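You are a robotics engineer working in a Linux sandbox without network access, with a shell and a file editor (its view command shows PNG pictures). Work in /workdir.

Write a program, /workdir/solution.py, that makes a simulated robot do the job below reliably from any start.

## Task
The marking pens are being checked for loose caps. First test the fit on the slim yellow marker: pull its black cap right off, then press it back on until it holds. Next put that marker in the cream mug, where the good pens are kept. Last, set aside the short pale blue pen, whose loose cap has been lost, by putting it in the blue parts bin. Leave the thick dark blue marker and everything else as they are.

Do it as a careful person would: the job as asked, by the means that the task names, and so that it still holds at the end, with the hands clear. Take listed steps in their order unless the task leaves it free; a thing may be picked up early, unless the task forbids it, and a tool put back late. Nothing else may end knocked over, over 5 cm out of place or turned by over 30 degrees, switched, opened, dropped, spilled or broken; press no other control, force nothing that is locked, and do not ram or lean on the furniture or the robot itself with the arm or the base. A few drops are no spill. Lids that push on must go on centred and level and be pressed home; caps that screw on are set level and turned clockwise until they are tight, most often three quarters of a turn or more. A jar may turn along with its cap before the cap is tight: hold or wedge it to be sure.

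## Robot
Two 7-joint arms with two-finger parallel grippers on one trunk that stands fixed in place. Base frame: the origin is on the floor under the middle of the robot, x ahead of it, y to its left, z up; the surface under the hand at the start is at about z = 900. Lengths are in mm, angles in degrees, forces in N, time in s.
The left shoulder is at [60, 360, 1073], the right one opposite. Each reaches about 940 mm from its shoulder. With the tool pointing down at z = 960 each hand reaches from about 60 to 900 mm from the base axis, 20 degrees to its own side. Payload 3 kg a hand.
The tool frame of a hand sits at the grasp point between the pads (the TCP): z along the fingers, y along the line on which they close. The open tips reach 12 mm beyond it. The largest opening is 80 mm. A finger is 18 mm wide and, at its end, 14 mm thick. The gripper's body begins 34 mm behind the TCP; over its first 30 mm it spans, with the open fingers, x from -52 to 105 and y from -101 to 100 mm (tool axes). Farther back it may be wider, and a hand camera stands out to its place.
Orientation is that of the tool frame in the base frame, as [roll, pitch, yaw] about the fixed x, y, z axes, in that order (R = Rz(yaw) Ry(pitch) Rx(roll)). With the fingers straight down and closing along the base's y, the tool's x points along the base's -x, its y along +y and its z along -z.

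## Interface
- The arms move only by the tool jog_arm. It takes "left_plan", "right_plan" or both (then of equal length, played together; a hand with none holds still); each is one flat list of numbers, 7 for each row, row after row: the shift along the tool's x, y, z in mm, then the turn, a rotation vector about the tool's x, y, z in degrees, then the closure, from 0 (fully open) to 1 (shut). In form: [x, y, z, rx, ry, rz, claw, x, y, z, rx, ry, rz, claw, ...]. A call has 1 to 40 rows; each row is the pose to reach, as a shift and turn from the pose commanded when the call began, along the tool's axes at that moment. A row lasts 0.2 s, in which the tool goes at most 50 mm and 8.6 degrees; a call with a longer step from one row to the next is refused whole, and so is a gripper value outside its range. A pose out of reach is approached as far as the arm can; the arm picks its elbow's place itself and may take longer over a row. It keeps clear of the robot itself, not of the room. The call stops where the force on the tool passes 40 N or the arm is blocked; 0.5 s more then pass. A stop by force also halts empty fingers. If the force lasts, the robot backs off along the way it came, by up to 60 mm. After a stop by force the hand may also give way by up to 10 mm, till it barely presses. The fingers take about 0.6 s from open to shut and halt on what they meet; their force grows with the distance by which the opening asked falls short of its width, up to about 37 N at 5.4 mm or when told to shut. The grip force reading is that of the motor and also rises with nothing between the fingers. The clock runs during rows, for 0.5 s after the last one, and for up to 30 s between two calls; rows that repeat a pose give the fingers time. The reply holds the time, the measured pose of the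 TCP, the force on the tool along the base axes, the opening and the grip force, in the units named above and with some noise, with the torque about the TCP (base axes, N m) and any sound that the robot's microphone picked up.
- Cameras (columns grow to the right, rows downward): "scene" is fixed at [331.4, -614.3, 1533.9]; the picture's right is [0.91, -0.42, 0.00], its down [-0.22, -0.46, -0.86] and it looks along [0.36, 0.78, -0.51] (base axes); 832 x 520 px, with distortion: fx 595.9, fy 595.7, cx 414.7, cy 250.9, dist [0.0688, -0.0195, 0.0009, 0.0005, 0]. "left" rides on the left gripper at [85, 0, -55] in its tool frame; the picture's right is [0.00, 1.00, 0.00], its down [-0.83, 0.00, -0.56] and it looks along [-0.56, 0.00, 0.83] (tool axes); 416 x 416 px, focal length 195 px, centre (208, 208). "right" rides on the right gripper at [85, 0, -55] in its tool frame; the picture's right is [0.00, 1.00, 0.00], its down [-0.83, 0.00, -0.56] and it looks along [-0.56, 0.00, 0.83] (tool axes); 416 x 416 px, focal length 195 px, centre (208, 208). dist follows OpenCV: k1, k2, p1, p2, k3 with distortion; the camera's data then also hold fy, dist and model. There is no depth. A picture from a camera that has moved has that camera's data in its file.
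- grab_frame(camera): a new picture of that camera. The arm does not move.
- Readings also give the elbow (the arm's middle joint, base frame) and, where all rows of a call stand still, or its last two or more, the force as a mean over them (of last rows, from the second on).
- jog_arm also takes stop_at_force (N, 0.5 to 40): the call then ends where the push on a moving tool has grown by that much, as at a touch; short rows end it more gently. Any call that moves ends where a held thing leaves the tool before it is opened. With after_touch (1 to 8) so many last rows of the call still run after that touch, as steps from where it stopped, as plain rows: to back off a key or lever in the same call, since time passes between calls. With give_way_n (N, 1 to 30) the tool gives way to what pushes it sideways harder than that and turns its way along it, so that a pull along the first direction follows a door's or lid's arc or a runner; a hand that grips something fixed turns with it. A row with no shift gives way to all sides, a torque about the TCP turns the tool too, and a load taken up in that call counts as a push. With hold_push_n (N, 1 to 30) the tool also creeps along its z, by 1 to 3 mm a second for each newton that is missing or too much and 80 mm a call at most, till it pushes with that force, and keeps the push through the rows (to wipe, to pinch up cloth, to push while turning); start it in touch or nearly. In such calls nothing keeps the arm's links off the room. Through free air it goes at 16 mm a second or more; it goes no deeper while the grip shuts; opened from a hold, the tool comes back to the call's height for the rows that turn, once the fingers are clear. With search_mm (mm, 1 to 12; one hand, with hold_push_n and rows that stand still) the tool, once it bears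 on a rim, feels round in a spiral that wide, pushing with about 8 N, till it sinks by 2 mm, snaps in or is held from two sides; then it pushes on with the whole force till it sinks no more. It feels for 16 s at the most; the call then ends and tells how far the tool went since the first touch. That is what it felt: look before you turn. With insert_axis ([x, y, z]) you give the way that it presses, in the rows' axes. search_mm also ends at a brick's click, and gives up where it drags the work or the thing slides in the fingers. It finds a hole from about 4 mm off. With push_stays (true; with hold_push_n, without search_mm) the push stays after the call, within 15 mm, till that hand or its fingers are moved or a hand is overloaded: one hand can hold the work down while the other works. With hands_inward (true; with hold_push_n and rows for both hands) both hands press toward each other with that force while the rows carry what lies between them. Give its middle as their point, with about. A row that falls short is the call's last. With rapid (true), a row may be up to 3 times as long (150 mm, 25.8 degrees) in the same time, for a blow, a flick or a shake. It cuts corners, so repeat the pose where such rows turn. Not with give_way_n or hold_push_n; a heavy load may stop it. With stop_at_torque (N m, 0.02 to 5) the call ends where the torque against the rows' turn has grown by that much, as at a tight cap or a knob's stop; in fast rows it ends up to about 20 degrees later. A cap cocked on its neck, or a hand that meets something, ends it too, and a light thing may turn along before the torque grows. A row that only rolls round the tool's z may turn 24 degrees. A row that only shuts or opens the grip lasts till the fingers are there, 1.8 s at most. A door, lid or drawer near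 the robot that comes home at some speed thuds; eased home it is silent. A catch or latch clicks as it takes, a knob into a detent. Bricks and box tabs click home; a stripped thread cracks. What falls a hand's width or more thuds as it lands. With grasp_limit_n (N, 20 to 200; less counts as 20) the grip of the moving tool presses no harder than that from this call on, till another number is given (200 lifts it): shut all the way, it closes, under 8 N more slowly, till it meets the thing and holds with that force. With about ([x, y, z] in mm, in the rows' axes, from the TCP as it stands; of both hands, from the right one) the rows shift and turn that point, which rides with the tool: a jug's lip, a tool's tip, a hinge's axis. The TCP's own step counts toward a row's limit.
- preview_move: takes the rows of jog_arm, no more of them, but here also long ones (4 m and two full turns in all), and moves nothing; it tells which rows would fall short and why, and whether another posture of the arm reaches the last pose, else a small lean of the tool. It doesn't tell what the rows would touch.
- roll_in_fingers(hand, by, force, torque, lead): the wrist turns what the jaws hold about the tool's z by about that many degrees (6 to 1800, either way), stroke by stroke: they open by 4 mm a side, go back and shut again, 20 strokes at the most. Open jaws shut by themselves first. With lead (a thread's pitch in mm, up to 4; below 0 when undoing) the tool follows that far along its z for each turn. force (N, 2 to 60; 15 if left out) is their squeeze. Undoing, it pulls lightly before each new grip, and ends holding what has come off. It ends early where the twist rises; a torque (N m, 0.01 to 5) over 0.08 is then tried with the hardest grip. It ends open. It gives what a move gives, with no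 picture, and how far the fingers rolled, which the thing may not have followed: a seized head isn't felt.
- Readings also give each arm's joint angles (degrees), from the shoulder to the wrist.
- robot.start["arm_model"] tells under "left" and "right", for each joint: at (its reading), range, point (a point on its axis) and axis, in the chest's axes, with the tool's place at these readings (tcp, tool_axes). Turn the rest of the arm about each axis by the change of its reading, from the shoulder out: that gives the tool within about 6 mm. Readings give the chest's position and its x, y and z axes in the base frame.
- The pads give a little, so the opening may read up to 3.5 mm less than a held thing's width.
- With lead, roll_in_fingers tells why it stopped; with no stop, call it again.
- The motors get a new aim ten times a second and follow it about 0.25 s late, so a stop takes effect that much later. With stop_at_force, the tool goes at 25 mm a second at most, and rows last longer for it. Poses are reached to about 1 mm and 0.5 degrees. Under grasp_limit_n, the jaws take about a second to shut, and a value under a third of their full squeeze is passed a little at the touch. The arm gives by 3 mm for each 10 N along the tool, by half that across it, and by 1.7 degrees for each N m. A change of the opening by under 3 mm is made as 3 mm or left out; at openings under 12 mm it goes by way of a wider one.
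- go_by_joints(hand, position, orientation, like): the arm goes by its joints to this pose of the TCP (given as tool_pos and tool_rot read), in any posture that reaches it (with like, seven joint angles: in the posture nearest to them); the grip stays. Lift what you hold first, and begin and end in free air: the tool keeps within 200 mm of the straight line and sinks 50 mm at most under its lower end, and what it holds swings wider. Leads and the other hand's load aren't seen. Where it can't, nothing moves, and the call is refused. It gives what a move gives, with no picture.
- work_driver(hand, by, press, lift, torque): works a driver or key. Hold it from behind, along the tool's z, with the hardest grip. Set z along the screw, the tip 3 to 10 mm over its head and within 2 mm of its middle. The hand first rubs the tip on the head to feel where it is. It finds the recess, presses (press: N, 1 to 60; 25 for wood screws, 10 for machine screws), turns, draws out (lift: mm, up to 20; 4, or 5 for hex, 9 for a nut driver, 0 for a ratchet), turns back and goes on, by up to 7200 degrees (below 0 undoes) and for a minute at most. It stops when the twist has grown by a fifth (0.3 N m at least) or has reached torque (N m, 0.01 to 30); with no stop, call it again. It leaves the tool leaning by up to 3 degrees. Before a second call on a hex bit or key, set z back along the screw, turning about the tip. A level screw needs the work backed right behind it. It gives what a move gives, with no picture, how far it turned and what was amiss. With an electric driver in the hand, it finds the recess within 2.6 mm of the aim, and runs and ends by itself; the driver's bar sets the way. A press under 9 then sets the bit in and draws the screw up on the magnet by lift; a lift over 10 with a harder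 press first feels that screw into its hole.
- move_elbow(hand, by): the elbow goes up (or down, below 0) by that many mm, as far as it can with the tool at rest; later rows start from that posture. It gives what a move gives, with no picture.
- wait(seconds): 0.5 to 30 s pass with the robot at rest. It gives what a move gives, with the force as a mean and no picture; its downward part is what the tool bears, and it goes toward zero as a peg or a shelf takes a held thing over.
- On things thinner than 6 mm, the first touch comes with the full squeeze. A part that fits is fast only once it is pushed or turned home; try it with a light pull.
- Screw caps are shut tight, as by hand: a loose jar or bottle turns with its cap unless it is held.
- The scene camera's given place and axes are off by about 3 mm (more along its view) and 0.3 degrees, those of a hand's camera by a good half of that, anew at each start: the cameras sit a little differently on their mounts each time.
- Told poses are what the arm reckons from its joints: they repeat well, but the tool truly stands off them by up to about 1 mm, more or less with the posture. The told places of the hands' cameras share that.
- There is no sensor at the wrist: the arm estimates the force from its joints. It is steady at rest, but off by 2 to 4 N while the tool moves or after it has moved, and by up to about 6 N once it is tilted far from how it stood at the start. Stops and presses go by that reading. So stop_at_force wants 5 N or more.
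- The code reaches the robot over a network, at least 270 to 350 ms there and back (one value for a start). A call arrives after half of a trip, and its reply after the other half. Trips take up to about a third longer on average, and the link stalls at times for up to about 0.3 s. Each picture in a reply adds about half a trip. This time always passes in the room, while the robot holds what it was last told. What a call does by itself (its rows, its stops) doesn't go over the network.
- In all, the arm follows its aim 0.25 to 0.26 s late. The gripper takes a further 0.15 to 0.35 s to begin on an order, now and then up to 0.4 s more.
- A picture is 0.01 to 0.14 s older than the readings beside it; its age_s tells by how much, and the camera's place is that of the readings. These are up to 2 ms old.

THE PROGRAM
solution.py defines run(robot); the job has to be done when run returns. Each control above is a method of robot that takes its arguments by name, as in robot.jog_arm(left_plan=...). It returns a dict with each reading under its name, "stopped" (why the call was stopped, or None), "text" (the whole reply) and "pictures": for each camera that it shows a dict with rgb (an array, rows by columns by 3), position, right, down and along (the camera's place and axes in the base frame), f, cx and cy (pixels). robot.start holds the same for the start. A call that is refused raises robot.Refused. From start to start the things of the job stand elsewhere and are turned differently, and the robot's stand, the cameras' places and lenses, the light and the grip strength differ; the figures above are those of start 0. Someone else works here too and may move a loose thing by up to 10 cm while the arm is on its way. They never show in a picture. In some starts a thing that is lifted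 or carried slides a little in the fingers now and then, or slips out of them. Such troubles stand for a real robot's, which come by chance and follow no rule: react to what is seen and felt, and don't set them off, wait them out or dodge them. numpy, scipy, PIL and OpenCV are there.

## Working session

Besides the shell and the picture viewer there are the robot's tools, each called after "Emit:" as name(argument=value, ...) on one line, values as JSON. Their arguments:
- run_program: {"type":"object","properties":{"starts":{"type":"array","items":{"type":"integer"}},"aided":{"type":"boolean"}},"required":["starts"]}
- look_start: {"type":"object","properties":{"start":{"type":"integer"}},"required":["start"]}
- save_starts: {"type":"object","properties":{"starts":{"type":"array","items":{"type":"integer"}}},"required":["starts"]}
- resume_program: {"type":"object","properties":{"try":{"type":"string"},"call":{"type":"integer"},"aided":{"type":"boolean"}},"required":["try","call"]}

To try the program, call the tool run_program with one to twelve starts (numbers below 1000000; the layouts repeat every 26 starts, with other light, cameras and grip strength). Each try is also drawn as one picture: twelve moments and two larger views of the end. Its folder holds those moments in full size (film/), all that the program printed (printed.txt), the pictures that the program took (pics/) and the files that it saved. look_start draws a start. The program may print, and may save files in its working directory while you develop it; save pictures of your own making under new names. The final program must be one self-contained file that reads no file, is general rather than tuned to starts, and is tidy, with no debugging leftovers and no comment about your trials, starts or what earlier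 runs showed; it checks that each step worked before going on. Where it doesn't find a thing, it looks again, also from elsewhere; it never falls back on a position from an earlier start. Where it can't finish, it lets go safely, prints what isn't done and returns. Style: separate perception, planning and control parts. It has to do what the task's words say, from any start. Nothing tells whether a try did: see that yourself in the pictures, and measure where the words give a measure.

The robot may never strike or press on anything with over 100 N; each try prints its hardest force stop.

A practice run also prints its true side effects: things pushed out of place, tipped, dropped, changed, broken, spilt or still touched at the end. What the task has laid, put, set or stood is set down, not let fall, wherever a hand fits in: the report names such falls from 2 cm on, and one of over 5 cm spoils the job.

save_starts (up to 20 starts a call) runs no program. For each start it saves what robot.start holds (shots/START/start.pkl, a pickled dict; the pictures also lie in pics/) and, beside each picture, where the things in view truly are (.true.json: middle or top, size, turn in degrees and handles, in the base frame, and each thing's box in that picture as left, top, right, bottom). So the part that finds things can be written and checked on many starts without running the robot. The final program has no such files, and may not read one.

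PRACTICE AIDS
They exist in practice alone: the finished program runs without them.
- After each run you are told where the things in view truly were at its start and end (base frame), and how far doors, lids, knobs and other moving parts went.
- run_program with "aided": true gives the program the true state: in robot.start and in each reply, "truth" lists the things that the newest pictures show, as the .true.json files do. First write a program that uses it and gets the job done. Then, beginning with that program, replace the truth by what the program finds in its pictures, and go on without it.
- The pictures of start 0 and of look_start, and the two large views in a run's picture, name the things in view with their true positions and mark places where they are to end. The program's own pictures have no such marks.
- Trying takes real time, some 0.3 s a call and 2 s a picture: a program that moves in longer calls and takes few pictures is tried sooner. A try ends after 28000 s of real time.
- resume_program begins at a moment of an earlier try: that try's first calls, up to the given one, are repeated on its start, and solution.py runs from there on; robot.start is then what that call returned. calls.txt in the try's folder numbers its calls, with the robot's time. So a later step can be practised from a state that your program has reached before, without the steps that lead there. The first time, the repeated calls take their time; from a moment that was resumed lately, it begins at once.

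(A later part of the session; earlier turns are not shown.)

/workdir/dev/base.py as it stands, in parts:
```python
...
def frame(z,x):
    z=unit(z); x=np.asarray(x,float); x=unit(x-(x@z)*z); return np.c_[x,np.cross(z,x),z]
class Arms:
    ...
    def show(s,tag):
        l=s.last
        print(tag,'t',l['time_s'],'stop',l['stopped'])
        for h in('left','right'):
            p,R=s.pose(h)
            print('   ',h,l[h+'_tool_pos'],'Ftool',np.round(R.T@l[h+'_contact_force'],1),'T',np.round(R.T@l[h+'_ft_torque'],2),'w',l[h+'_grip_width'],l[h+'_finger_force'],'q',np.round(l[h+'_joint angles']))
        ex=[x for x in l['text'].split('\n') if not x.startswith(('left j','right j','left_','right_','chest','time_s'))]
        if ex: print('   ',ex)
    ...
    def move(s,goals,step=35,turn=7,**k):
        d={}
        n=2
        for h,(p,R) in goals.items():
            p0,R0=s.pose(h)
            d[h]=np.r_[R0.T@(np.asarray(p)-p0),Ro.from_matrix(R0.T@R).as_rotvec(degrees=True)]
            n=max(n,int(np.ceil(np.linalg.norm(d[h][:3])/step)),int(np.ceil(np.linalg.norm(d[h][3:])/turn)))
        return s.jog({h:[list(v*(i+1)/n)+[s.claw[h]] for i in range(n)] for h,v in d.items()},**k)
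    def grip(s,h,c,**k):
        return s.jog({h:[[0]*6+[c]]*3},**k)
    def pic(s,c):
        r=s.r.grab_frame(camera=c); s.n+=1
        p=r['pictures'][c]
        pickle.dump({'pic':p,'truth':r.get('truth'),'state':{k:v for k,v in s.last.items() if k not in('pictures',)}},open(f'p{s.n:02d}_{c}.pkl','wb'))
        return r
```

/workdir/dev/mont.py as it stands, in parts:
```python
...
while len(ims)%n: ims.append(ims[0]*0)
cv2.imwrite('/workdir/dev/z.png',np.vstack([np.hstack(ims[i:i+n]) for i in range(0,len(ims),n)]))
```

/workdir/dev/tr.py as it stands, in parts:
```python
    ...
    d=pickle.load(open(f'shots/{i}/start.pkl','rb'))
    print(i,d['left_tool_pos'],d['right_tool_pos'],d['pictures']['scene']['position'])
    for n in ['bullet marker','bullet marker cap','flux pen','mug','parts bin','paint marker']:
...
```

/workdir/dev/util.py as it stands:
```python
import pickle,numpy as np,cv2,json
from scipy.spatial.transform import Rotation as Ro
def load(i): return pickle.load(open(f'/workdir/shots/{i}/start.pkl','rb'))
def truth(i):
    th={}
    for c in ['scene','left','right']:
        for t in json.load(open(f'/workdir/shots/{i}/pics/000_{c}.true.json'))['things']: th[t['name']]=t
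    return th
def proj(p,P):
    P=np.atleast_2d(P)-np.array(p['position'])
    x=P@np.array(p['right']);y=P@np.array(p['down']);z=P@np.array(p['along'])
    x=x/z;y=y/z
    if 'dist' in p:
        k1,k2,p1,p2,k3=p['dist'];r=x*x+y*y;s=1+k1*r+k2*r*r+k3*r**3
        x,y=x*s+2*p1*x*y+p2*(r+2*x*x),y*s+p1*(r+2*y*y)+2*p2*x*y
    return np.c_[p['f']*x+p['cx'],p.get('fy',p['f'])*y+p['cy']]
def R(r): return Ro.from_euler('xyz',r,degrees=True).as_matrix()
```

Emit:
resume_program(try="004_start0", call=70, aided=true)

```text
start 0: the program ran to its end; ended at 115 s after 15 calls; force stops 0; side effects: glue stick was dropped, not set down; flux pen was let fall 16 cm into its place; picture: runs/005_start0/film.png
truly, at the start (base frame, mm): bullet marker middle [660.0, 18.0, 908.0], turned -90.0 degrees; mug middle [715.0, 121.0, 947.0], turned 93.0 degrees; flux pen middle [582.0, -129.0, 910.0], turned -67.0 degrees; parts bin middle [900.0, 70.0, 962.0], turned -90.0 degrees; paint marker middle [567.0, 249.0, 912.0], turned -91.0 degrees; paint marker cap middle [605.0, 273.0, 912.0], turned -136.0 degrees
truly, at the end (base frame, mm): bullet marker middle [720.0, 98.0, 951.0], turned 109.0 degrees; mug middle [715.0, 121.0, 947.0], turned 93.0 degrees; flux pen middle [857.0, 53.0, 914.0], turned 157.0 degrees; parts bin middle [900.0, 70.0, 962.0], turned -90.0 degrees; bullet marker cap middle [720.0, 98.0, 986.0], turned 111.0 degrees; paint marker middle [567.0, 249.0, 912.0], turned -91.0 degrees; paint marker cap middle [605.0, 273.0, 912.0], turned -136.0 degrees; kitchen scale middle [800.0, -180.0, 909.0], turned -90.0 degrees; kitchen scale tare button middle [714.0, -235.0, 919.0], slid to -0.0 (shut 0.0, open 2.0); sanding block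 middle [830.0, 270.0, 915.0], turned -85.0 degrees; sponge middle [800.0, 430.0, 916.0]; guide rail middle [630.0, 600.0, 907.0], turned -90.0 degrees
truly, parts that move: kitchen scale tare button slides from 0 (shut) to 2 (open) mm: -0 at the start, -0 to -0 on the way, -0 at the end; spray bottle trigger turns from 0 (shut) to 20 (open) degrees: -0 at the start, -0 to -0 on the way, -0 at the end
pen t 98.2 stop None
    left [499.3, 299.1, 1199.6] Ftool [-0.8  0.5 -1.8] T [0.16 0.16 0.07] w 31.9 0.0 q [ 22. -22. -12. 122.  -5.  79. -33.]
    right [631.2, -118.0, 912.9] Ftool [-0.7  0.6 -1.3] T [ 0.19 -0.16 -0.  ] w 22.1 36.8 q [ -3.  26.  27. 111. -16.  47.   4.]
low t 109.5 stop None
    left [499.4, 299.1, 1199.5] Ftool [-0.1  0.1 -0.3] T [0.09 0.18 0.  ] w 31.9 0.0 q [ 22. -22. -12. 122.  -5.  79. -33.]
    right [849.8, 59.9, 1080.1] Ftool [-0.3  0.9 -1.8] T [-0.11  0.24  0.06] w 22.1 36.8 q [ 20.  60.  20.  38. -21.  49.  97.]
drop t 111.3 stop None
    left [499.4, 299.1, 1199.6] Ftool [ 0.1  0.2 -0.1] T [0.09 0.15 0.01] w 31.9 0.0 q [ 22. -22. -12. 122.  -5.  79. -33.]
    right [849.9, 59.9, 1080.4] Ftool [-0.5  1.  -1.7] T [-0.09  0.27  0.07] w 48.3 0.0 q [ 20.  60.  20.  38. -21.  49.  97.]
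    ['heard: thud']
```

```bash
cd /workdir; cat > dev/e4.py <<'E'
def run(robot):
    A=Arms(robot); A.last=robot.wait(seconds=0.5)
    A.grip('right',0.4)
    a=np.array([np.cos(np.radians(29)),np.sin(np.radians(29)),0])
    g=np.array([638,-114,911.])+a*4
    A.move({'right':(g+[0,0,150],frame([0,0,-1],[0,-1,0]))})
    RP=frame([0,0,-1],a)
    A.move({'right':(g+[0,0,60],RP)}); A.pic('right')
    A.move({'right':(g+[0,0,2],RP)},step=20); A.grip('right',1); A.show('pen'); A.pic('right')
    A.move({'right':(g+[0,0,200],RP)})
    s=np.sqrt(.5); m=np.array([0,s,s])
    H=np.array([480,-40,1080.])
    RR=frame([0,s,-s],-m); RL=frame(-m,[0,s,-s])
    cap=H+m*(38.5+4-3)+RR[:,2]*2.5
    A.move({'right':(H,RR),'left':(cap+m*120,RL)}); A.show('V'); A.pic('left'); A.pic('right')
    A.grip('left',0.45)
    A.move({'left':(cap+m*30,RL)},step=20); A.pic('left')
    A.move({'left':(cap,RL)},step=10,stop_at_force=8); A.show('at'); A.pic('left')
    A.grip('left',1); A.show('grip'); A.grip('right',0.4)
    A.move({'right':(H-RR[:,2]*50+RR[:,0]*30,RR)});A.pic('right')
    # side views of the left hand
    RS=frame([0,0,-1],[-1,0,0]); P=np.array([520,200,1130.])
    cam=frame([0,1,0],[0,0,1]) @ Ro.from_euler('y',34,degrees=True).as_matrix()
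    cam=frame([0,1,0],[0,0,-1]) @ Ro.from_euler('y',34,degrees=True).as_matrix()
    C=P+[0,-330,55]
    A.move({'left':(P,RS),'right':(C-cam@[85,0,-55],cam)}); A.show('side'); A.pic('right')
    A.move({'left':(P+[0,-100,0],frame([0,0,-1],[0,1,0]))}); A.pic('right')
    A.move({'right':(np.array([450,-300,1200.]),RS)})
    th=np.radians(20)
    RB=frame([np.sin(th),0,-np.cos(th)],[0,1,0])
    A.move({'left':(np.array([700,100,1150.]),RB)});A.pic('left')
    A.move({'left':(np.array([835,70,1120.]),RB)});A.show('over');A.pic('left')
    A.move({'left':(np.array([835,70,1020.]),RB)},step=5,stop_at_force=6);A.show('low');A.pic('left');A.pic('scene')
    r=A.pic('left');print([t for t in r['truth'] if 'flux' in t['name']])
    A.grip('left',0.6);A.show('drop')
    A.move({'left':(np.array([800,70,1120.]),RB)});A.pic('left')
E
cat dev/base.py dev/e4.py > solution.py
```

```text
(no output)
```

Emit:
resume_program(try="004_start0", call=70, aided=true)

```text
start 0: the program ran to its end; ended at 151 s after 37 calls; force stops 0; side effects: glue stick was dropped, not set down; flux pen was let fall 7 cm into its place; picture: runs/006_start0/film.png
truly, at the start (base frame, mm): bullet marker middle [660.0, 18.0, 908.0], turned -90.0 degrees; mug middle [715.0, 121.0, 947.0], turned 93.0 degrees; flux pen middle [582.0, -129.0, 910.0], turned -67.0 degrees; parts bin middle [900.0, 70.0, 962.0], turned -90.0 degrees; paint marker middle [567.0, 249.0, 912.0], turned -91.0 degrees; paint marker cap middle [605.0, 273.0, 912.0], turned -136.0 degrees
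truly, at the end (base frame, mm): bullet marker middle [720.0, 98.0, 951.0], turned 109.0 degrees; mug middle [715.0, 121.0, 947.0], turned 93.0 degrees; flux pen middle [886.0, 107.0, 914.0], turned 98.0 degrees; parts bin middle [900.0, 70.0, 962.0], turned -90.0 degrees; bullet marker cap middle [720.0, 98.0, 986.0], turned 111.0 degrees; sanding block middle [830.0, 270.0, 915.0], turned -85.0 degrees; kitchen scale middle [800.0, -180.0, 909.0], turned -90.0 degrees; aluminium block middle [660.0, -340.0, 915.0], turned -90.0 degrees; paint marker middle [567.0, 249.0, 912.0], turned -91.0 degrees; kitchen scale tare button middle [714.0, -235.0, 919.0], slid to -0.0 (shut 0.0, open 2.0); plywood sign middle [480.0, -550.0, 904.0], turned -90.0 degrees; spray bottle middle [970.0, 460.0, 1035.0], turned 0.0 degrees; battery charger plug middle [1026.0, -300.0, 992.0], turned -90.0 degrees
truly, parts that move: kitchen scale tare button slides from 0 (shut) to 2 (open) mm: -0 at the start, -0 to -0 on the way, -0 at the end; spray bottle trigger turns from 0 (shut) to 20 (open) degrees: -0 at the start, -0 to -0 on the way, -0 at the end
pen t 103.8 stop None
    left [499.4, 299.1, 1199.6] Ftool [ 2.2  0.1 -0.4] T [ 0.03 -0.18  0.07] w 31.9 0.1 q [ 22. -22. -12. 122.  -5.  79. -33.]
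    right [641.4, -112.0, 912.6] Ftool [ 0.5  0.7 -1.9] T [-0.04  0.25  0.14] w 22.4 37.0 q [ -17.   34.   45.  107.  -30.   52. -167.]
V t 110.7 stop None
    left [479.8, 75.0, 1191.8] Ftool [ 0.3 -1.1 -0.1] T [ 0.02  0.06 -0.09] w 0.0 28.6 q [ 50. -22. -24. 132.  40.  54. -84.]
    right [480.5, -41.4, 1079.3] Ftool [-0.2 -1.5 -1.2] T [ 0.19 -0.52 -0.23] w 22.4 37.4 q [ -30.  -18.   54.  135.   71.   59. -107.]
at t 118.0 stop None
    left [479.8, -10.3, 1106.3] Ftool [-0.   0.4  0.3] T [ 0.21  0.06 -0.15] w 44.0 0.1 q [ 56.  -9. -21. 132.  54.  41. -92.]
    right [480.6, -40.9, 1079.3] Ftool [ 0.  -1.2 -1. ] T [ 0.17 -0.56 -0.18] w 22.1 37.0 q [ -30.  -18.   54.  135.   71.   59. -107.]
grip t 120.4 stop None
    left [480.3, -10.0, 1106.5] Ftool [-0.6  0.9  0.9] T [ 0.17  0.06 -0.1 ] w 22.7 36.6 q [ 56.  -9. -21. 132.  54.  41. -92.]
    right [480.4, -40.9, 1079.3] Ftool [-0.3 -0.3 -0.8] T [ 0.17 -0.58 -0.16] w 22.1 37.3 q [ -30.  -18.   54.  135.   71.   59. -108.]
side t 127.8 stop None
    left [520.2, 200.3, 1129.7] Ftool [-1.8 -0.9  0.5] T [-0.17  0.22 -0.05] w 22.7 37.0 q [ 25. -13.  -5. 124.  -1.  69.  20.]
    right [520.3, -37.3, 1224.8] Ftool [ 0.3 -1.  -1.6] T [-0.16 -0.72 -0.14] w 48.3 0.0 q [-31. -18.  46. 121.  72.  73. -99.]
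over t 140.5 stop None
    left [834.7, 69.4, 1119.5] Ftool [-0.2 -0.1  0.7] T [-0.02 -0.    0.06] w 21.6 37.4 q [ 26.  48.  -8.  45.  -1.  68. -68.]
    right [451.4, -299.9, 1199.7] Ftool [-0.9 -0.9 -1. ] T [ 0.02 -0.    0.26] w 48.3 0.1 q [-56. -48.  45. 127.  32.  92. -22.]
low t 145.7 stop None
    left [834.8, 69.7, 1019.9] Ftool [ 0.5  2.  -0. ] T [ 0.22 -0.02  0.07] w 21.6 37.4 q [ 27.  48.  -8.  61.  -2.  54. -67.]
    right [451.2, -299.8, 1199.8] Ftool [-1.  -0.5 -1.4] T [ 0.06 -0.01  0.22] w 48.3 0.1 q [-56. -48.  45. 127.  32.  92. -22.]
[{'name': 'flux pen', 'centre': [847.0, 69.0, 985.0], 'size': [21.0, 24.0, 77.0], 'yaw': 107.0, 'tilt': 160, 'foot_top_z': [943.0, 1026.0]}]
drop t 148.9 stop None
    left [834.8, 69.7, 1020.2] Ftool [0.7 1.9 0. ] T [ 0.21 -0.04  0.06] w 32.4 0.0 q [ 26.  47.  -8.  61.  -2.  54. -67.]
    right [451.2, -299.8, 1199.8] Ftool [-1.1 -0.6 -1.5] T [ 0.07 -0.01  0.23] w 48.3 0.0 q [-56. -48.  45. 127.  32.  92. -22.]
    ['heard: thud']
```

```bash
cd /workdir; ls runs/006_start0/*.pkl | xargs -n1 basename | tr '\n' ' '; cat > dev/hand2.py <<'E'
import sys;sys.path.insert(0,'dev')
from util import *
out=[]
for f,ax in [('p08_right',0),('p09_right',1)]:
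    d=pickle.load(open(f'runs/006_start0/{f}.pkl','rb'));p=d['pic'];st=d['state']
    T=np.array(st['left_tool_pos']);Rr=R(st['left_tool_rot'])
    S=2.6
    a,z=np.meshgrid(np.arange(-130,130,1/S),np.arange(-250,80,1/S))
    P=np.zeros(a.shape+(3,));P[...,ax]=a;P[...,2]=z
    uv=proj(p,T+P.reshape(-1,3)@Rr.T).reshape(a.shape+(2,)).astype(np.float32)
    im=cv2.remap(p['rgb'][:,:,::-1],uv[...,0],uv[...,1],cv2.INTER_CUBIC)
    for x in range(-120,130,20):
        cv2.line(im,(int((x+130)*S),0),(int((x+130)*S),2000),(0,160,0),1);cv2.putText(im,str(x),(int((x+130)*S),12),0,.4,(0,255,255))
    for z in range(-240,80,20):
        cv2.line(im,(0,int((z+250)*S)),(2000,int((z+250)*S)),(0,160,0),1);cv2.putText(im,str(z),(0,int((z+250)*S)),0,.4,(0,255,255))
    out.append(im); print(Rr.T@(np.array(p['position'])-T))
cv2.imwrite('dev/z.png',np.hstack(out))
E
python3 dev/hand2.py
```

```text
p01_right.pkl p02_right.pkl p03_left.pkl p04_right.pkl p05_left.pkl p06_left.pkl p07_right.pkl p08_right.pkl p09_right.pkl p10_left.pkl p11_left.pkl p12_left.pkl p13_scene.pkl p14_left.pkl p15_left.pkl [  -2.44248606 -331.48659774  -54.63039246]
[-230.09789304   -1.10148768  -55.39816192]
```

View /workdir/dev/z.png

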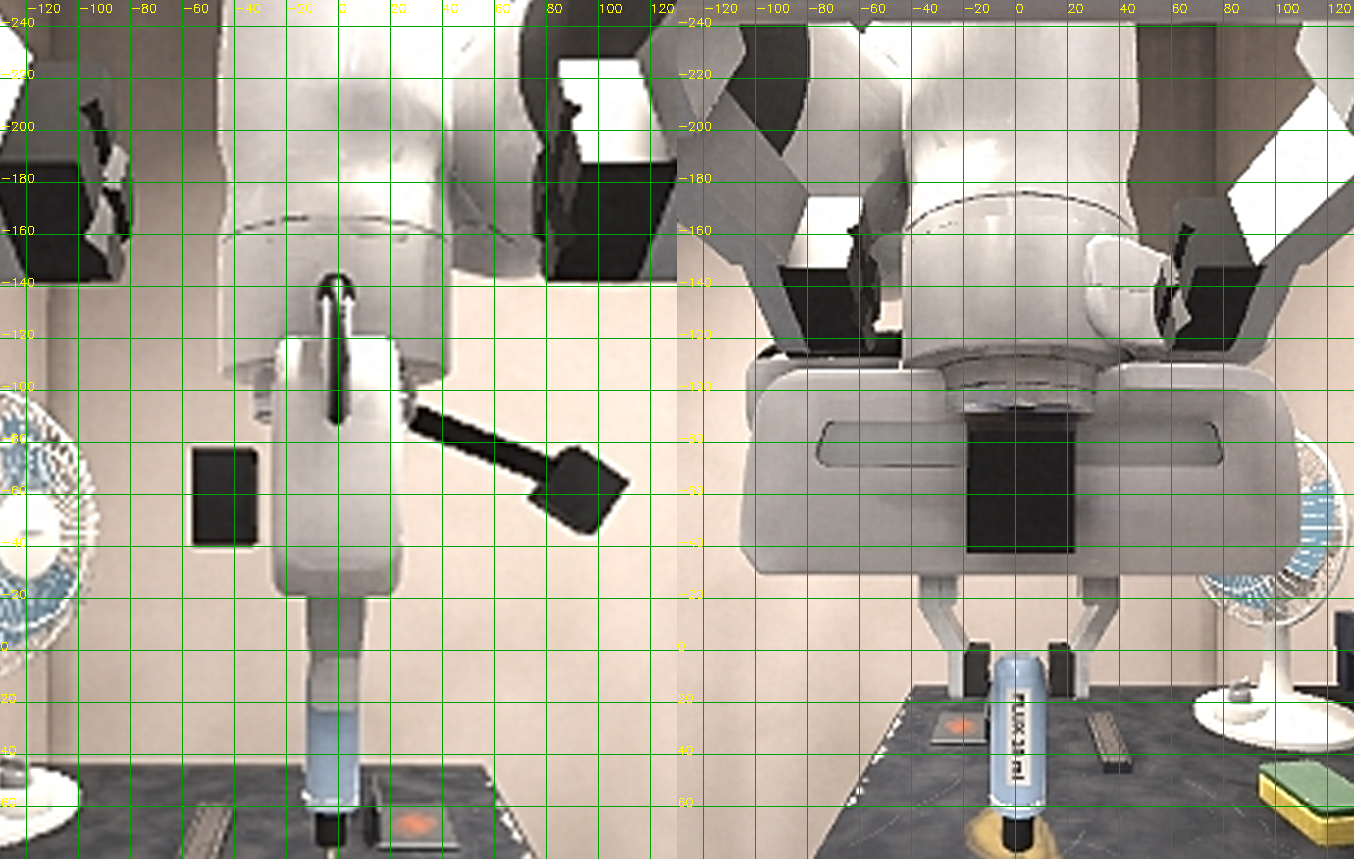

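```bash
cd /workdir; cat > dev/bin1.py <<'E'
import sys;sys.path.insert(0,'dev')
from util import *
def rect(p,o,e1,e2,r1,r2,S=2.6):
    a,b=np.meshgrid(np.arange(*r1,1/S),np.arange(*r2,1/S))
    P=o+a[...,None]*e1+b[...,None]*e2
    uv=proj(p,P.reshape(-1,3)).reshape(a.shape+(2,)).astype(np.float32)
    im=cv2.remap(np.ascontiguousarray(p['rgb'][:,:,::-1]),uv[...,0],uv[...,1],cv2.INTER_CUBIC)
    im=(255*(im/255.)**.6).astype(np.uint8)
    for x in range(r1[0],r1[1],20):
        cv2.line(im,(int((x-r1[0])*S),0),(int((x-r1[0])*S),2000),(0,160,0),1);cv2.putText(im,str(x),(int((x-r1[0])*S),12),0,.4,(0,255,255))
    for z in range(r2[0],r2[1],20):
        cv2.line(im,(0,int((z-r2[0])*S)),(2000,int((z-r2[0])*S)),(0,160,0),1);cv2.putText(im,str(z),(0,int((z-r2[0])*S)),0,.4,(0,255,255))
    return im
X,Y,Z=np.eye(3)
p=pickle.load(open('runs/004_start0/p13_right.pkl','rb'))['pic']
a=rect(p,np.array([900,70,1025.]),X,Y,(-140,140),(-100,100))
d=load(3);t=truth(3)['parts bin'];c=np.array(t['centre']);c[2]=1025
b=rect(d['pictures']['scene'],c,X,Y,(-140,140),(-100,100))
d=load(2);t=truth(2)['parts bin'];c=np.array(t['centre']);c[2]=900;an=np.radians(t['yaw']+90);u=np.array([np.cos(an),np.sin(an),0]);v=np.cross(Z,u)
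e=rect(d['pictures']['scene'],c-v*73,u,-Z,(-140,140),(-140,20))
d=load(0);c=np.array([900,70,900.])
f=rect(d['pictures']['scene'],c-Y*73,X,-Z,(-140,140),(-140,20))
cv2.imwrite('dev/z.png',np.vstack([np.hstack([a,b]),np.hstack([e,f])]))
E
python3 dev/bin1.py
```

```text
(no output)
```

View /workdir/dev/z.png

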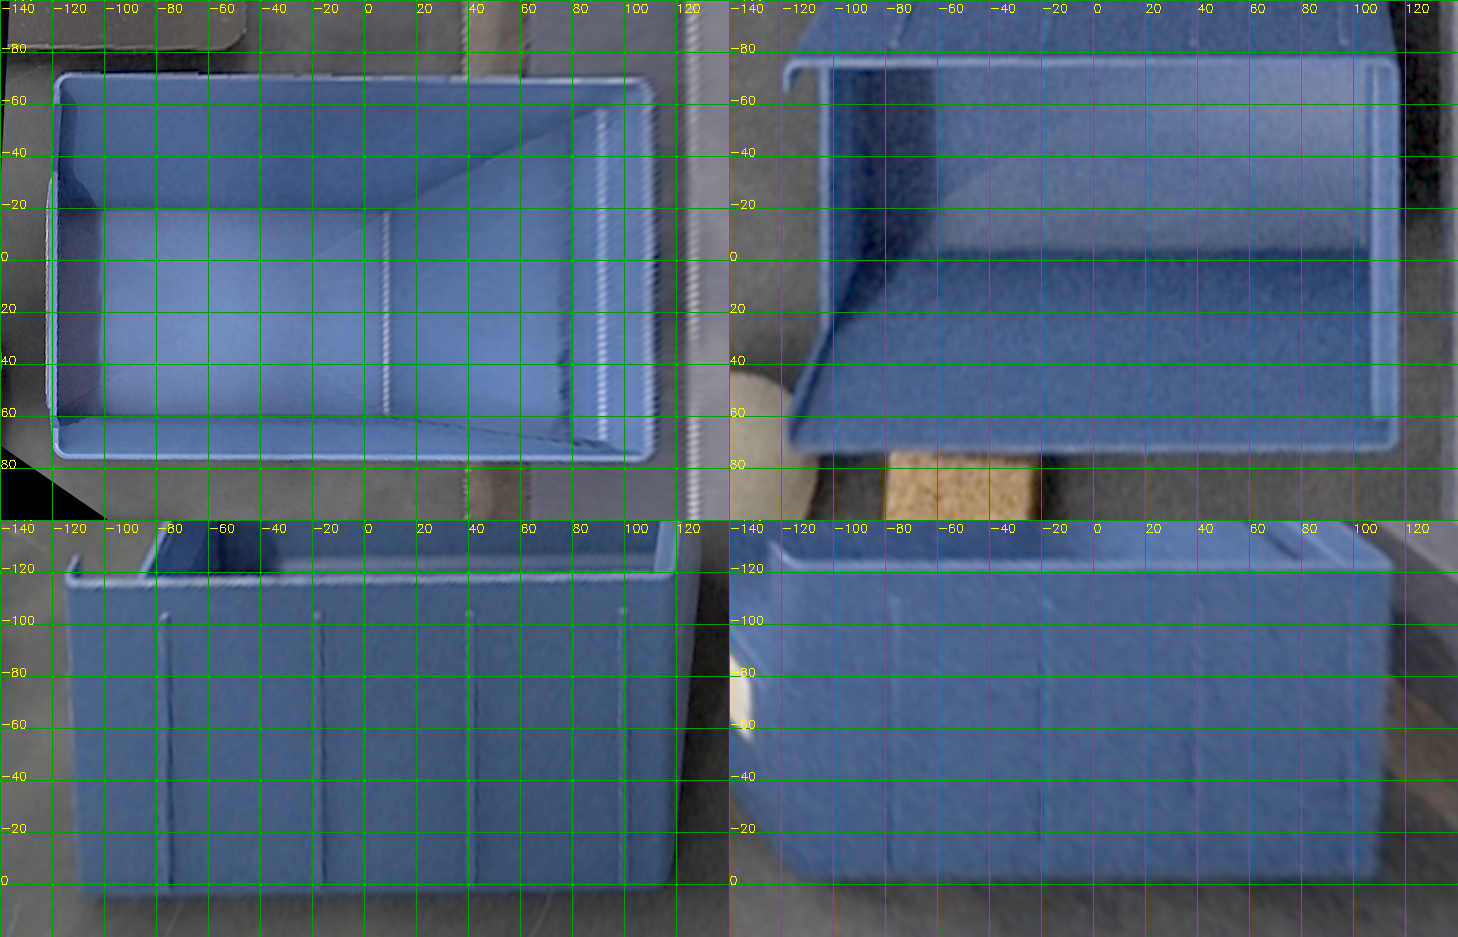

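```bash
cd /workdir; cat > dev/opt.py <<'E'
import sys;sys.path.insert(0,'dev')
from util import *
from scipy.optimize import differential_evolution
def edge(a,b,s=4):
    a=np.array(a,float);b=np.array(b,float);n=int(np.linalg.norm(b-a)/s)+2
    return np.linspace(a,b,n)
def box(lo,hi,s=5):
    import itertools
    c=list(itertools.product(*zip(lo,hi)));o=[]
    for i in range(8):
        for j in range(i):
            if sum(a!=b for a,b in zip(c[i],c[j]))==1:o.append(edge(c[i],c[j],s))
    return np.vstack(o)
def ring(r,z): 
    a=np.linspace(0,2*np.pi,50);return np.c_[r*np.cos(a),r*np.sin(a),z+0*a]
cam=box([-14,-14,-14],[14,14,14])@Ro.from_euler('y',-34,degrees=True).as_matrix().T+[88,0,-63]
HAND=np.vstack([box([-20,-101,-100],[20,101,-34]),box([-53,-17,-80],[-31,17,-43]),cam,edge([28,0,-86],[80,0,-64]),
  box([-10,-34,-10],[10,34,12]),box([-11,-44,-34],[11,44,-18]),ring(45,-100),ring(45,-150),ring(50,-200)])
def height(u,v,c):
    au,av=np.abs(u),np.abs(v)
    inside=(au<117.5+c)&(av<75+c)
    h=np.where(inside,903.5,900.)
    h=np.where(inside&(u<-113-c*-1),975+c,h)
    h=np.where(inside&((av>71-c)|(u>103-c)|((u<-113+c)&(av>60-c))),1025+c,h)
    return h
def solve(i,sh,c,free,grip=2):
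    t=truth(i)['parts bin'];C=np.array(t['centre']);an=np.radians(t['yaw']+90)
    B=Ro.from_euler('z',an).as_matrix()
    S=np.array([60,sh,1073.])
    def ev(x):
        u,v,lean,tilt,roll,al=x
        al=al*free
        Rr=(Ro.from_rotvec(np.radians(tilt)*np.array([np.sin(lean),-np.cos(lean),0]))*Ro.from_euler('z',roll)*Ro.from_euler('x',np.pi)).as_matrix()
        d=np.array([np.sin(al),0,np.cos(al)])
        pen=np.vstack([edge(0*d,d*(77-grip))]+[ring(11,50)[::6]@Ro.from_euler('y',al).as_matrix().T])
        P=HAND@Rr.T@B;Q=pen@Rr.T@B
        z=max((height(P[:,0]+u,P[:,1]+v,c)-P[:,2]).max(),(height(Q[:,0]+u,Q[:,1]+v,c)-Q[:,2]).max())
        T=np.r_[(C+B@[u,v,0])[:2],z]
        F=T-207*Rr[:,2]-S; ax=F@Rr[:,2]; rad=np.sqrt(F@F-ax*ax)
        W=np.hypot(ax,rad-88)
        return z+(Rr@d)[2]*(38.5-grip)-914,W,T
    def f(x):
        h,W,T=ev(x);return h+max(0,W-712)*3+0.02*x[3]
    r=min((differential_evolution(f,[(-105,95),(-60,60),(-1.8,1.8),(0,60),(-np.pi,np.pi),(-1,1)],seed=s,maxiter=60,popsize=12,tol=0,polish=False) for s in range(2)),key=lambda r:r.fun)
    h,W,T=ev(r.x);x=r.x
    return f'{h:4.0f} W{W:4.0f} uv {x[0]:4.0f} {x[1]:4.0f} lean {np.degrees(x[2]):4.0f} tilt {x[3]:3.0f} roll {np.degrees(x[4]):5.0f} al {np.degrees(x[5])*free:3.0f}'
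if __name__=='__main__':
  for i in map(int,sys.argv[1:]):
    t=truth(i)['parts bin']
    print(i,t['centre'][:2],t['yaw']);print('   L',solve(i,360,5,0),'| R',solve(i,-360,5,0));print('   Lfree',solve(i,360,5,1),flush=True)
E
(python3 dev/opt.py 0 7 8 11 13 > dev/o1.txt &) ; time python3 dev/opt.py 15 20 21 24 9; sleep 5; cat dev/o1.txt
```

```text
15 [937.0, 70.0] 75.0
   L   53 W 712 uv   79  -19 lean  -15 tilt  15 roll   -15 al  -0 | R   80 W 712 uv   64   31 lean   27 tilt  39 roll  -153 al   0
   Lfree   52 W 712 uv   79  -22 lean  -15 tilt  15 roll   -15 al -17
20 [956.0, 99.0] 177.0
   L   28 W 712 uv  -62  -16 lean   -9 tilt  36 roll  -178 al   0 | R   97 W 712 uv   62  -57 lean   18 tilt  50 roll     6 al  -0
   Lfree   26 W 712 uv  -63  -16 lean  -12 tilt  36 roll  -179 al  55
21 [902.0, 100.0] 2.0
   L   21 W 707 uv  -67    8 lean   -9 tilt  36 roll   173 al  -0 | R   40 W 712 uv  -73   20 lean   21 tilt  40 roll  -180 al   0
   Lfree   19 W 711 uv  -64   12 lean   -9 tilt  32 roll   175 al -10
24 [887.0, 69.0] 0.0
   L   20 W 701 uv  -63    8 lean  -10 tilt  36 roll   172 al  -0 | R   22 W 712 uv  -64   14 lean    2 tilt  33 roll   175 al  -0
   Lfree   21 W 710 uv   -8   19 lean   -5 tilt  21 roll   179 al  55
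9 [885.0, 10.0] -111.0
   L   21 W 711 uv  -57  -25 lean  -89 tilt  34 roll   -93 al  -0 | R   21 W 703 uv  -65   -8 lean   80 tilt  36 roll  -101 al   0
   Lfree   18 W 712 uv  -58  -17 lean  -30 tilt  12 roll  -111 al  38
0 [900.0, 70.0] -90.0
   L   21 W 701 uv  -46  -26 lean  -71 tilt  34 roll   -73 al   0 | R   26 W 712 uv  -57  -32 lean   28 tilt  25 roll   -93 al  -0
   Lfree   17 W 711 uv  -53  -16 lean  -67 tilt  21 roll   -70 al  24
7 [875.0, 36.0] 99.0
   L   46 W 711 uv   85  -22 lean    8 tilt   2 roll     9 al  -0 | R   50 W 712 uv   81   21 lean   10 tilt  10 roll     9 al  -0
   Lfree   46 W 712 uv   86  -21 lean   11 tilt   2 roll     9 al  -3
8 [892.0, 54.0] 91.0
   L   47 W 712 uv   84  -22 lean    2 tilt   4 roll     2 al  -0 | R   56 W 712 uv   78   21 lean    3 tilt  19 roll     2 al   0
   Lfree   47 W 711 uv   85  -21 lean    0 tilt   4 roll     1 al  -1
11 [832.0, 18.0] -180.0
   L   17 W 704 uv  -59   26 lean   43 tilt  45 roll    10 al  -0 | R   21 W 712 uv  -43  -37 lean   90 tilt  34 roll  -176 al  -0
   Lfree   13 W 706 uv  -50  -38 lean   49 tilt   0 roll   177 al -53
13 [932.0, 61.0] -169.0
   L   21 W 712 uv  -62   -8 lean   21 tilt  36 roll  -160 al  -0 | R   78 W 712 uv   54  -43 lean   11 tilt  43 roll    11 al  -0
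   Lfree   21 W 711 uv  -60  -22 lean   -9 tilt  24 roll  -167 al  56
real	1m39.812s
user	1m37.770s
sys	0m0.232s
```

```bash
cd /workdir; cat > dev/dbg.py <<'E'
import sys;sys.path.insert(0,'dev')
from opt import *
t=truth(20)['parts bin'];C=np.array(t['centre']);an=np.radians(t['yaw']+90)
B=Ro.from_euler('z',an).as_matrix()
lean=np.radians(-9);tilt=36;roll=np.radians(-178)
Rr=(Ro.from_rotvec(np.radians(tilt)*np.array([np.sin(lean),-np.cos(lean),0]))*Ro.from_euler('z',roll)*Ro.from_euler('x',np.pi)).as_matrix()
print(Rr.round(2),B.round(2))
P=HAND@Rr.T@B+[-62,-16,0]
h=height(P[:,0],P[:,1],5)-P[:,2]
for k in np.argsort(-h)[:8]:print(HAND[k].round(),P[k].round(),h[k].round())
k=(HAND[:,0]==20)&(abs(HAND[:,1])==101);print(np.c_[HAND[k],P[k],h[k]].round()[::3])
E
python3 dev/dbg.py
```

```text
[[-0.81  0.    0.58]
 [-0.06  0.99 -0.09]
 [-0.58 -0.11 -0.81]] [[-0.05  1.    0.  ]
 [-1.   -0.05  0.  ]
 [ 0.    0.    1.  ]]
[  20. -101.  -67.] [ 36. -66.  54.] 976.0
[  20. -101.  -72.] [ 36. -69.  58.] 972.0
[ 20.  57. -34.] [-118.  -55.   10.] 970.0
[ 20.  52. -34.] [-113.  -55.   10.] 970.0
[ 20.  47. -34.] [-108.  -54.   11.] 969.0
[  20. -101.  -76.] [ 36. -72.  62.] 968.0
[  20. -101.  -81.] [ 35. -74.  65.] 965.0
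[-11.  44. -22.] [-108.  -22.   19.] 961.0
[[  20. -101. -100.   34.  -86.   81.  819.]
 [  20. -101.  -39.   38.  -50.   31.  872.]
 [  20. -101.  -53.   37.  -58.   43.  861.]
 [  20. -101.  -67.   36.  -66.   54.  976.]
 [  20. -101.  -81.   35.  -74.   65.  965.]
 [  20. -101.  -95.   35.  -83.   77.  823.]
 [  20.  101. -100. -166.  -96.   58.  842.]
 [  20.  101.  -34. -162.  -57.    5.  895.]
 [  20.  101.  -39. -162.  -60.    8.  892.]
 [  20.  101.  -53. -163.  -68.   20.  880.]
 [  20.  101.  -67. -164.  -77.   31.  869.]
 [  20.  101.  -81. -165.  -85.   43.  857.]
 [  20.  101.  -95. -166.  -93.   54.  846.]]
```

```bash
cd /workdir; cat > dev/opt2.py <<'E'
import sys;sys.path.insert(0,'dev')
from util import *
import time
def box(lo,hi,s=3):
    ax=[np.linspace(a,b,int((b-a)/s)+2) for a,b in zip(lo,hi)]
    g=np.stack(np.meshgrid(*ax,indexing='ij'),-1).reshape(-1,3)
    return g[((g==lo)|(g==hi)).any(1)]
def tube(r,z0,z1,s=3):
    a,z=np.meshgrid(np.arange(0,2*np.pi,s/r),np.arange(z0,z1+.1,s));return np.c_[r*np.cos(a.ravel()),r*np.sin(a.ravel()),z.ravel()]
Ry=lambda a:Ro.from_euler('y',a,degrees=True).as_matrix()
HAND=np.vstack([box([-20,-101,-100],[20,101,-34]),box([-53,-17,-80],[-31,17,-43]),box([-13,-13,-13],[13,13,13])@Ry(-34).T+[88,0,-63],
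  box([-30,-5,-5],[30,5,5])@Ry(-23).T+[54,0,-81],box([-10,-34,-10],[10,34,12]),box([-11,-44,-34],[11,44,-18]),tube(45,-200,-100)])
CELL=2.;N=150
def zmap(Rb,pen,c,mug=None):
    P=np.vstack([HAND,pen])@Rb.T
    P=P[P[:,2]<135]
    ij=np.round(P[:,:2]/CELL).astype(int)+N
    depth=np.full((2*N+1,2*N+1),-500,np.float32);np.maximum.at(depth,(ij[:,0],ij[:,1]),-P[:,2].astype(np.float32))
    us=np.arange(-55,56);vs=np.arange(-35,36)
    z=np.full((len(us),len(vs)),903.5+depth.max(),np.float32)
    for u0,u1,v0,v1,top in [(-117.5,117.5,71,75,1025),(-117.5,117.5,-75,-71,1025),(113,117.5,-75,75,1025),(102,117.5,-75,75,1015),(-117.5,-113,-75,75,975),(-117.5,-113,60,75,1025),(-117.5,-113,-75,-60,1025)]+([(mug[0]-36,mug[0]+36,mug[1]-36,mug[1]+36,1003)] if mug is not None and abs(mug).max()<220 else []):
        a0,a1,b0,b1=[int(round(x/CELL)) for x in (u0-c,u1+c,v0-c,v1+c)]
        D=cv2.dilate(depth,np.ones((a1-a0+1,b1-b0+1),np.uint8),anchor=(0,0))
        z=np.maximum(z,top+c+D[np.ix_(np.clip(a0-us+N,0,2*N),np.clip(b0-vs+N,0,2*N))])
    return us*CELL,vs*CELL,z
def solve(i,sh,c,free,grip=0,WM=712):
    T=truth(i);t=T['parts bin'];C=np.array(t['centre']);an=np.radians(t['yaw']+90);C[2]=0
    B=Ro.from_euler('z',an).as_matrix()
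    m=T['mug'];mc=np.array(m['centre'])-18*np.array([np.cos(np.radians(m['yaw'])),np.sin(np.radians(m['yaw'])),0]);mug=((mc-C)@B)[:2]
    S=(np.array([60,sh,1073.])-C)@B
    def ev(x):
        a,b,roll,al=x
        Rb=(Ro.from_rotvec([b,-a,0],degrees=True)*Ro.from_euler('z',roll,degrees=True)*Ro.from_euler('x',np.pi)).as_matrix()
        pen=np.vstack([tube(11,0,57-grip),tube(4,57-grip,77-grip)])@Ry(al).T
        u,v,z=zmap(Rb,pen,c,mug)
        U,V=np.meshgrid(u,v,indexing='ij')
        F=np.stack([U,V,z],-1)-207*Rb[:,2]-S;ax=F@Rb[:,2];W=np.hypot(ax,np.sqrt((F*F).sum(-1)-ax*ax)-88)
        d=Rb@Ry(al)[:,2]
        h=z+d[2]*(38.5-grip)-914
        f=h+np.maximum(0,W-WM)*3+1000*((abs(U+d[0]*38)>100)|(abs(V+d[1]*38)>60))
        k=np.unravel_index(f.argmin(),f.shape)
        return f[k]+.05*np.hypot(a,b),h[k],W[k],U[k],V[k]
    rad=-S[:2]/np.linalg.norm(S[:2]);rng=np.random.default_rng(0)
    c0=[np.r_[rad*t,r,0] for t in(10,25,40) for r in range(0,360,15)]
    c0=sorted(c0,key=lambda x:ev(x)[0])[:5]
    best=[]
    for x in c0:
        f=ev(x)[0]
        for k in range(110):
            y=x+rng.normal(size=4)*[1,1,1,2*free]*(9 if k<50 else 3);g=ev(y)[0]
            if g<f:x,f=y,g
        best.append((f,x))
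    f,x=min(best,key=lambda b:b[0]);_,h,W,u,v=ev(x)
    return f'{h:3.0f} W{W:4.0f} uv {u:4.0f} {v:4.0f} tilt {x[0]:3.0f} {x[1]:3.0f} roll {x[2]:4.0f} al {x[3]:3.0f}'
if __name__=='__main__':
  cv2.setNumThreads(1)
  for i in map(int,sys.argv[1:]):
    t=truth(i)['parts bin']
    print(i,t['centre'][:2],t['yaw'],'L',solve(i,360,4,0),'| R',solve(i,-360,4,0),'| Lf',solve(i,360,4,1),flush=True)
E
(OMP_NUM_THREADS=1 python3 dev/opt2.py 0 7 8 11 13 > dev/o1.txt &) ; time OMP_NUM_THREADS=1 python3 dev/opt2.py 15 20 21 24 9; sleep 5; cat dev/o1.txt
```

```text
15 [937.0, 70.0] 75.0 L  51 W 710 uv   80  -22 tilt -15   0 roll  180 al   0 | R  77 W 712 uv   58   32 tilt -33 -25 roll   44 al   0 | Lf  50 W 712 uv   78  -18 tilt -16   1 roll   -3 al   8
20 [956.0, 99.0] 177.0 L  53 W 712 uv  -88   -2 tilt   4  42 roll  264 al   0 | R  95 W 712 uv   64  -56 tilt -17  48 roll   97 al   0 | Lf  44 W 711 uv  -96    2 tilt   5  44 roll  264 al  46
21 [902.0, 100.0] 2.0 L  23 W 709 uv  -40   24 tilt -26 -17 roll   85 al   0 | R  55 W 712 uv -102    6 tilt  16 -37 roll   97 al   0 | Lf  21 W 707 uv  -10   16 tilt  -5 -24 roll   88 al -15
24 [887.0, 69.0] 0.0 L  22 W 712 uv  -54   32 tilt -31 -11 roll   86 al   0 | R  34 W 712 uv  -70   10 tilt  18 -26 roll   98 al   0 | Lf  22 W 712 uv  -14   16 tilt  -5 -21 roll   92 al -13
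9 [885.0, 10.0] -111.0 L  22 W 702 uv  -54  -26 tilt  17 -30 roll  290 al   0 | R  22 W 698 uv  -56   24 tilt  14  31 roll   72 al   0 | Lf  19 W 709 uv  -56   18 tilt  14   4 roll   80 al  34
0 [900.0, 70.0] -90.0 L  22 W 707 uv  -32  -24 tilt  14 -31 roll  289 al   0 | R  29 W 711 uv  -56  -28 tilt  28   5 roll  270 al   0 | Lf  18 W 711 uv  -58  -14 tilt   8 -16 roll  293 al  28
7 [875.0, 36.0] 99.0 L  21 W 712 uv  -48   10 tilt -46  18 roll  113 al   0 | R  48 W 711 uv   80   22 tilt -10  -1 roll    2 al   0 | Lf  20 W 711 uv  -52    4 tilt -49  15 roll  115 al -21
8 [892.0, 54.0] 91.0 L  45 W 712 uv   80  -20 tilt  -5  -0 roll  183 al   0 | R  53 W 712 uv   78   20 tilt -19  -2 roll  183 al   0 | Lf  45 W 711 uv   76  -20 tilt  -6   1 roll  353 al   3
11 [832.0, 18.0] -180.0 L  18 W 689 uv   36   28 tilt  38  26 roll   79 al   0 | R  18 W 712 uv  -58   26 tilt -39  25 roll  104 al   0 | Lf  14 W 707 uv  -60  -36 tilt   3  -2 roll  270 al -57
13 [932.0, 61.0] -169.0 L  25 W 712 uv  -70  -12 tilt  11  23 roll  264 al   0 | R  76 W 712 uv   62  -40 tilt  -1  43 roll   92 al   0 | Lf  25 W 712 uv  -58  -12 tilt  14  24 roll  262 al   7
real	1m11.191s
user	1m2.543s
sys	0m6.619s
```

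```bash
cd /workdir; cat > dev/col.py <<'E'
import sys;sys.path.insert(0,'dev')
from util import *
S={}
def patch(p,P):
    uv=proj(p,P).round().astype(int);h,w=p['rgb'].shape[:2]
    k=(uv[:,0]>=0)&(uv[:,0]<w)&(uv[:,1]>=0)&(uv[:,1]<(h if w>500 else 255))
    return p['rgb'][uv[k,1],uv[k,0]].astype(float)
rng=np.random.default_rng(0)
for i in range(26):
    d=load(i);T=truth(i)
    for c,p in d['pictures'].items():
        def rod(n,an,a,b):
            C=np.array(T[n]['centre']);e=np.array([np.cos(np.radians(an)),np.sin(np.radians(an)),0]);return C+np.linspace(a,b,30)[:,None]*e
        m=T['mug'];mc=np.array(m['centre'])-18*np.array([np.cos(np.radians(m['yaw'])),np.sin(np.radians(m['yaw'])),0])
        for n,P in [('marker',rod('bullet marker',25,-41,-33)),('pen',rod('flux pen',29,-35,-27)),('mug',mc+rng.uniform(-25,25,(60,3))),('bin',np.array(T['parts bin']['centre'])+rng.uniform(-45,45,(60,3))),('table',np.array(T['flux pen']['centre'])+[-70,0,-10]+rng.uniform(-20,20,(60,3))*[1,1,0]),('pcap',np.array(T['paint marker']['centre'])+[40,25,0]+rng.uniform(-4,4,(20,3)))]:
            v=patch(p,P)
            if len(v)>10:
                v=np.median(v,0);hsv=cv2.cvtColor(np.float32(v[None,None]/255),cv2.COLOR_RGB2HSV)[0,0]
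                S.setdefault(n,[]).append(np.r_[hsv*[1,100,255],100*np.log(v[2]/v[0]),100*np.log(v[1]/np.sqrt(v[0]*v[2]))])
for n,v in S.items():
    v=np.array(v);print(n,len(v))
    for k,l in enumerate(['H','S','V','b/r','g']):print('   ',l,np.percentile(v[:,k],[0,3,10,50,90,97,100]).round())
E
python3 dev/col.py; python3 -c "
import cv2,numpy as np
ims=[cv2.resize(cv2.imread(f'shots/{i}/pics/000_{c}.png'),(277,277),interpolation=cv2.INTER_AREA) for i in [8,11,13,15,17,20,21,22,24] for c in ['left','right']]
cv2.imwrite('dev/z.png',np.vstack([np.hstack(ims[i:i+6]) for i in range(0,18,6)]))"
```

```text
marker 78
    H [50. 52. 54. 59. 60. 64. 73.]
    S [10. 17. 38. 55. 73. 83. 90.]
    V [114. 166. 201. 245. 255. 255. 255.]
    b/r [-230. -180. -130.  -80.  -45.  -19.  -11.]
    g [  5.   9.  24.  38.  60.  81. 108.]
pen 66
    H [  0.   0.  47. 190. 216. 227. 260.]
    S [ 0.  0.  0.  4. 13. 18. 23.]
    V [ 63. 152. 209. 247. 255. 255. 255.]
    b/r [-7. -2.  0.  4. 14. 20. 27.]
    g [-3. -1. -0.  1.  2.  4.  6.]
mug 68
    H [ 27.  34.  36.  42.  49.  53. 165.]
    S [ 7. 12. 19. 28. 36. 40. 43.]
    V [ 66.  87.  94. 137. 176. 184. 218.]
    b/r [-56. -51. -45. -33. -21. -12.   5.]
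    g [ 0.  3.  4.  8. 10. 12. 13.]
bin 58
    H [217. 218. 219. 220. 222. 223. 224.]
    S [52. 56. 58. 63. 68. 69. 73.]
    V [ 73.  75.  87. 111. 146. 155. 175.]
    b/r [ 73.  82.  88.  99. 113. 116. 129.]
    g [-13. -11.  -8.  -5.  -2.  -2.   2.]
table 68
    H [  0.   0.  23. 220. 292. 336. 348.]
    S [ 1.  1.  2.  5. 10. 15. 19.]
    V [ 56.  62.  66.  75.  87.  96. 107.]
    b/r [-10.  -8.  -5.   2.  11.  16.  21.]
    g [-7. -4. -3. -1.  1.  2.  4.]
pcap 61
    H [197. 207. 220. 226. 231. 234. 236.]
    S [ 6. 11. 21. 27. 34. 37. 50.]
    V [139. 171. 185. 223. 255. 255. 255.]
    b/r [ 6. 12. 23. 32. 42. 46. 69.]
    g [-12. -11. -11.  -8.  -3.   1.   2.]
```

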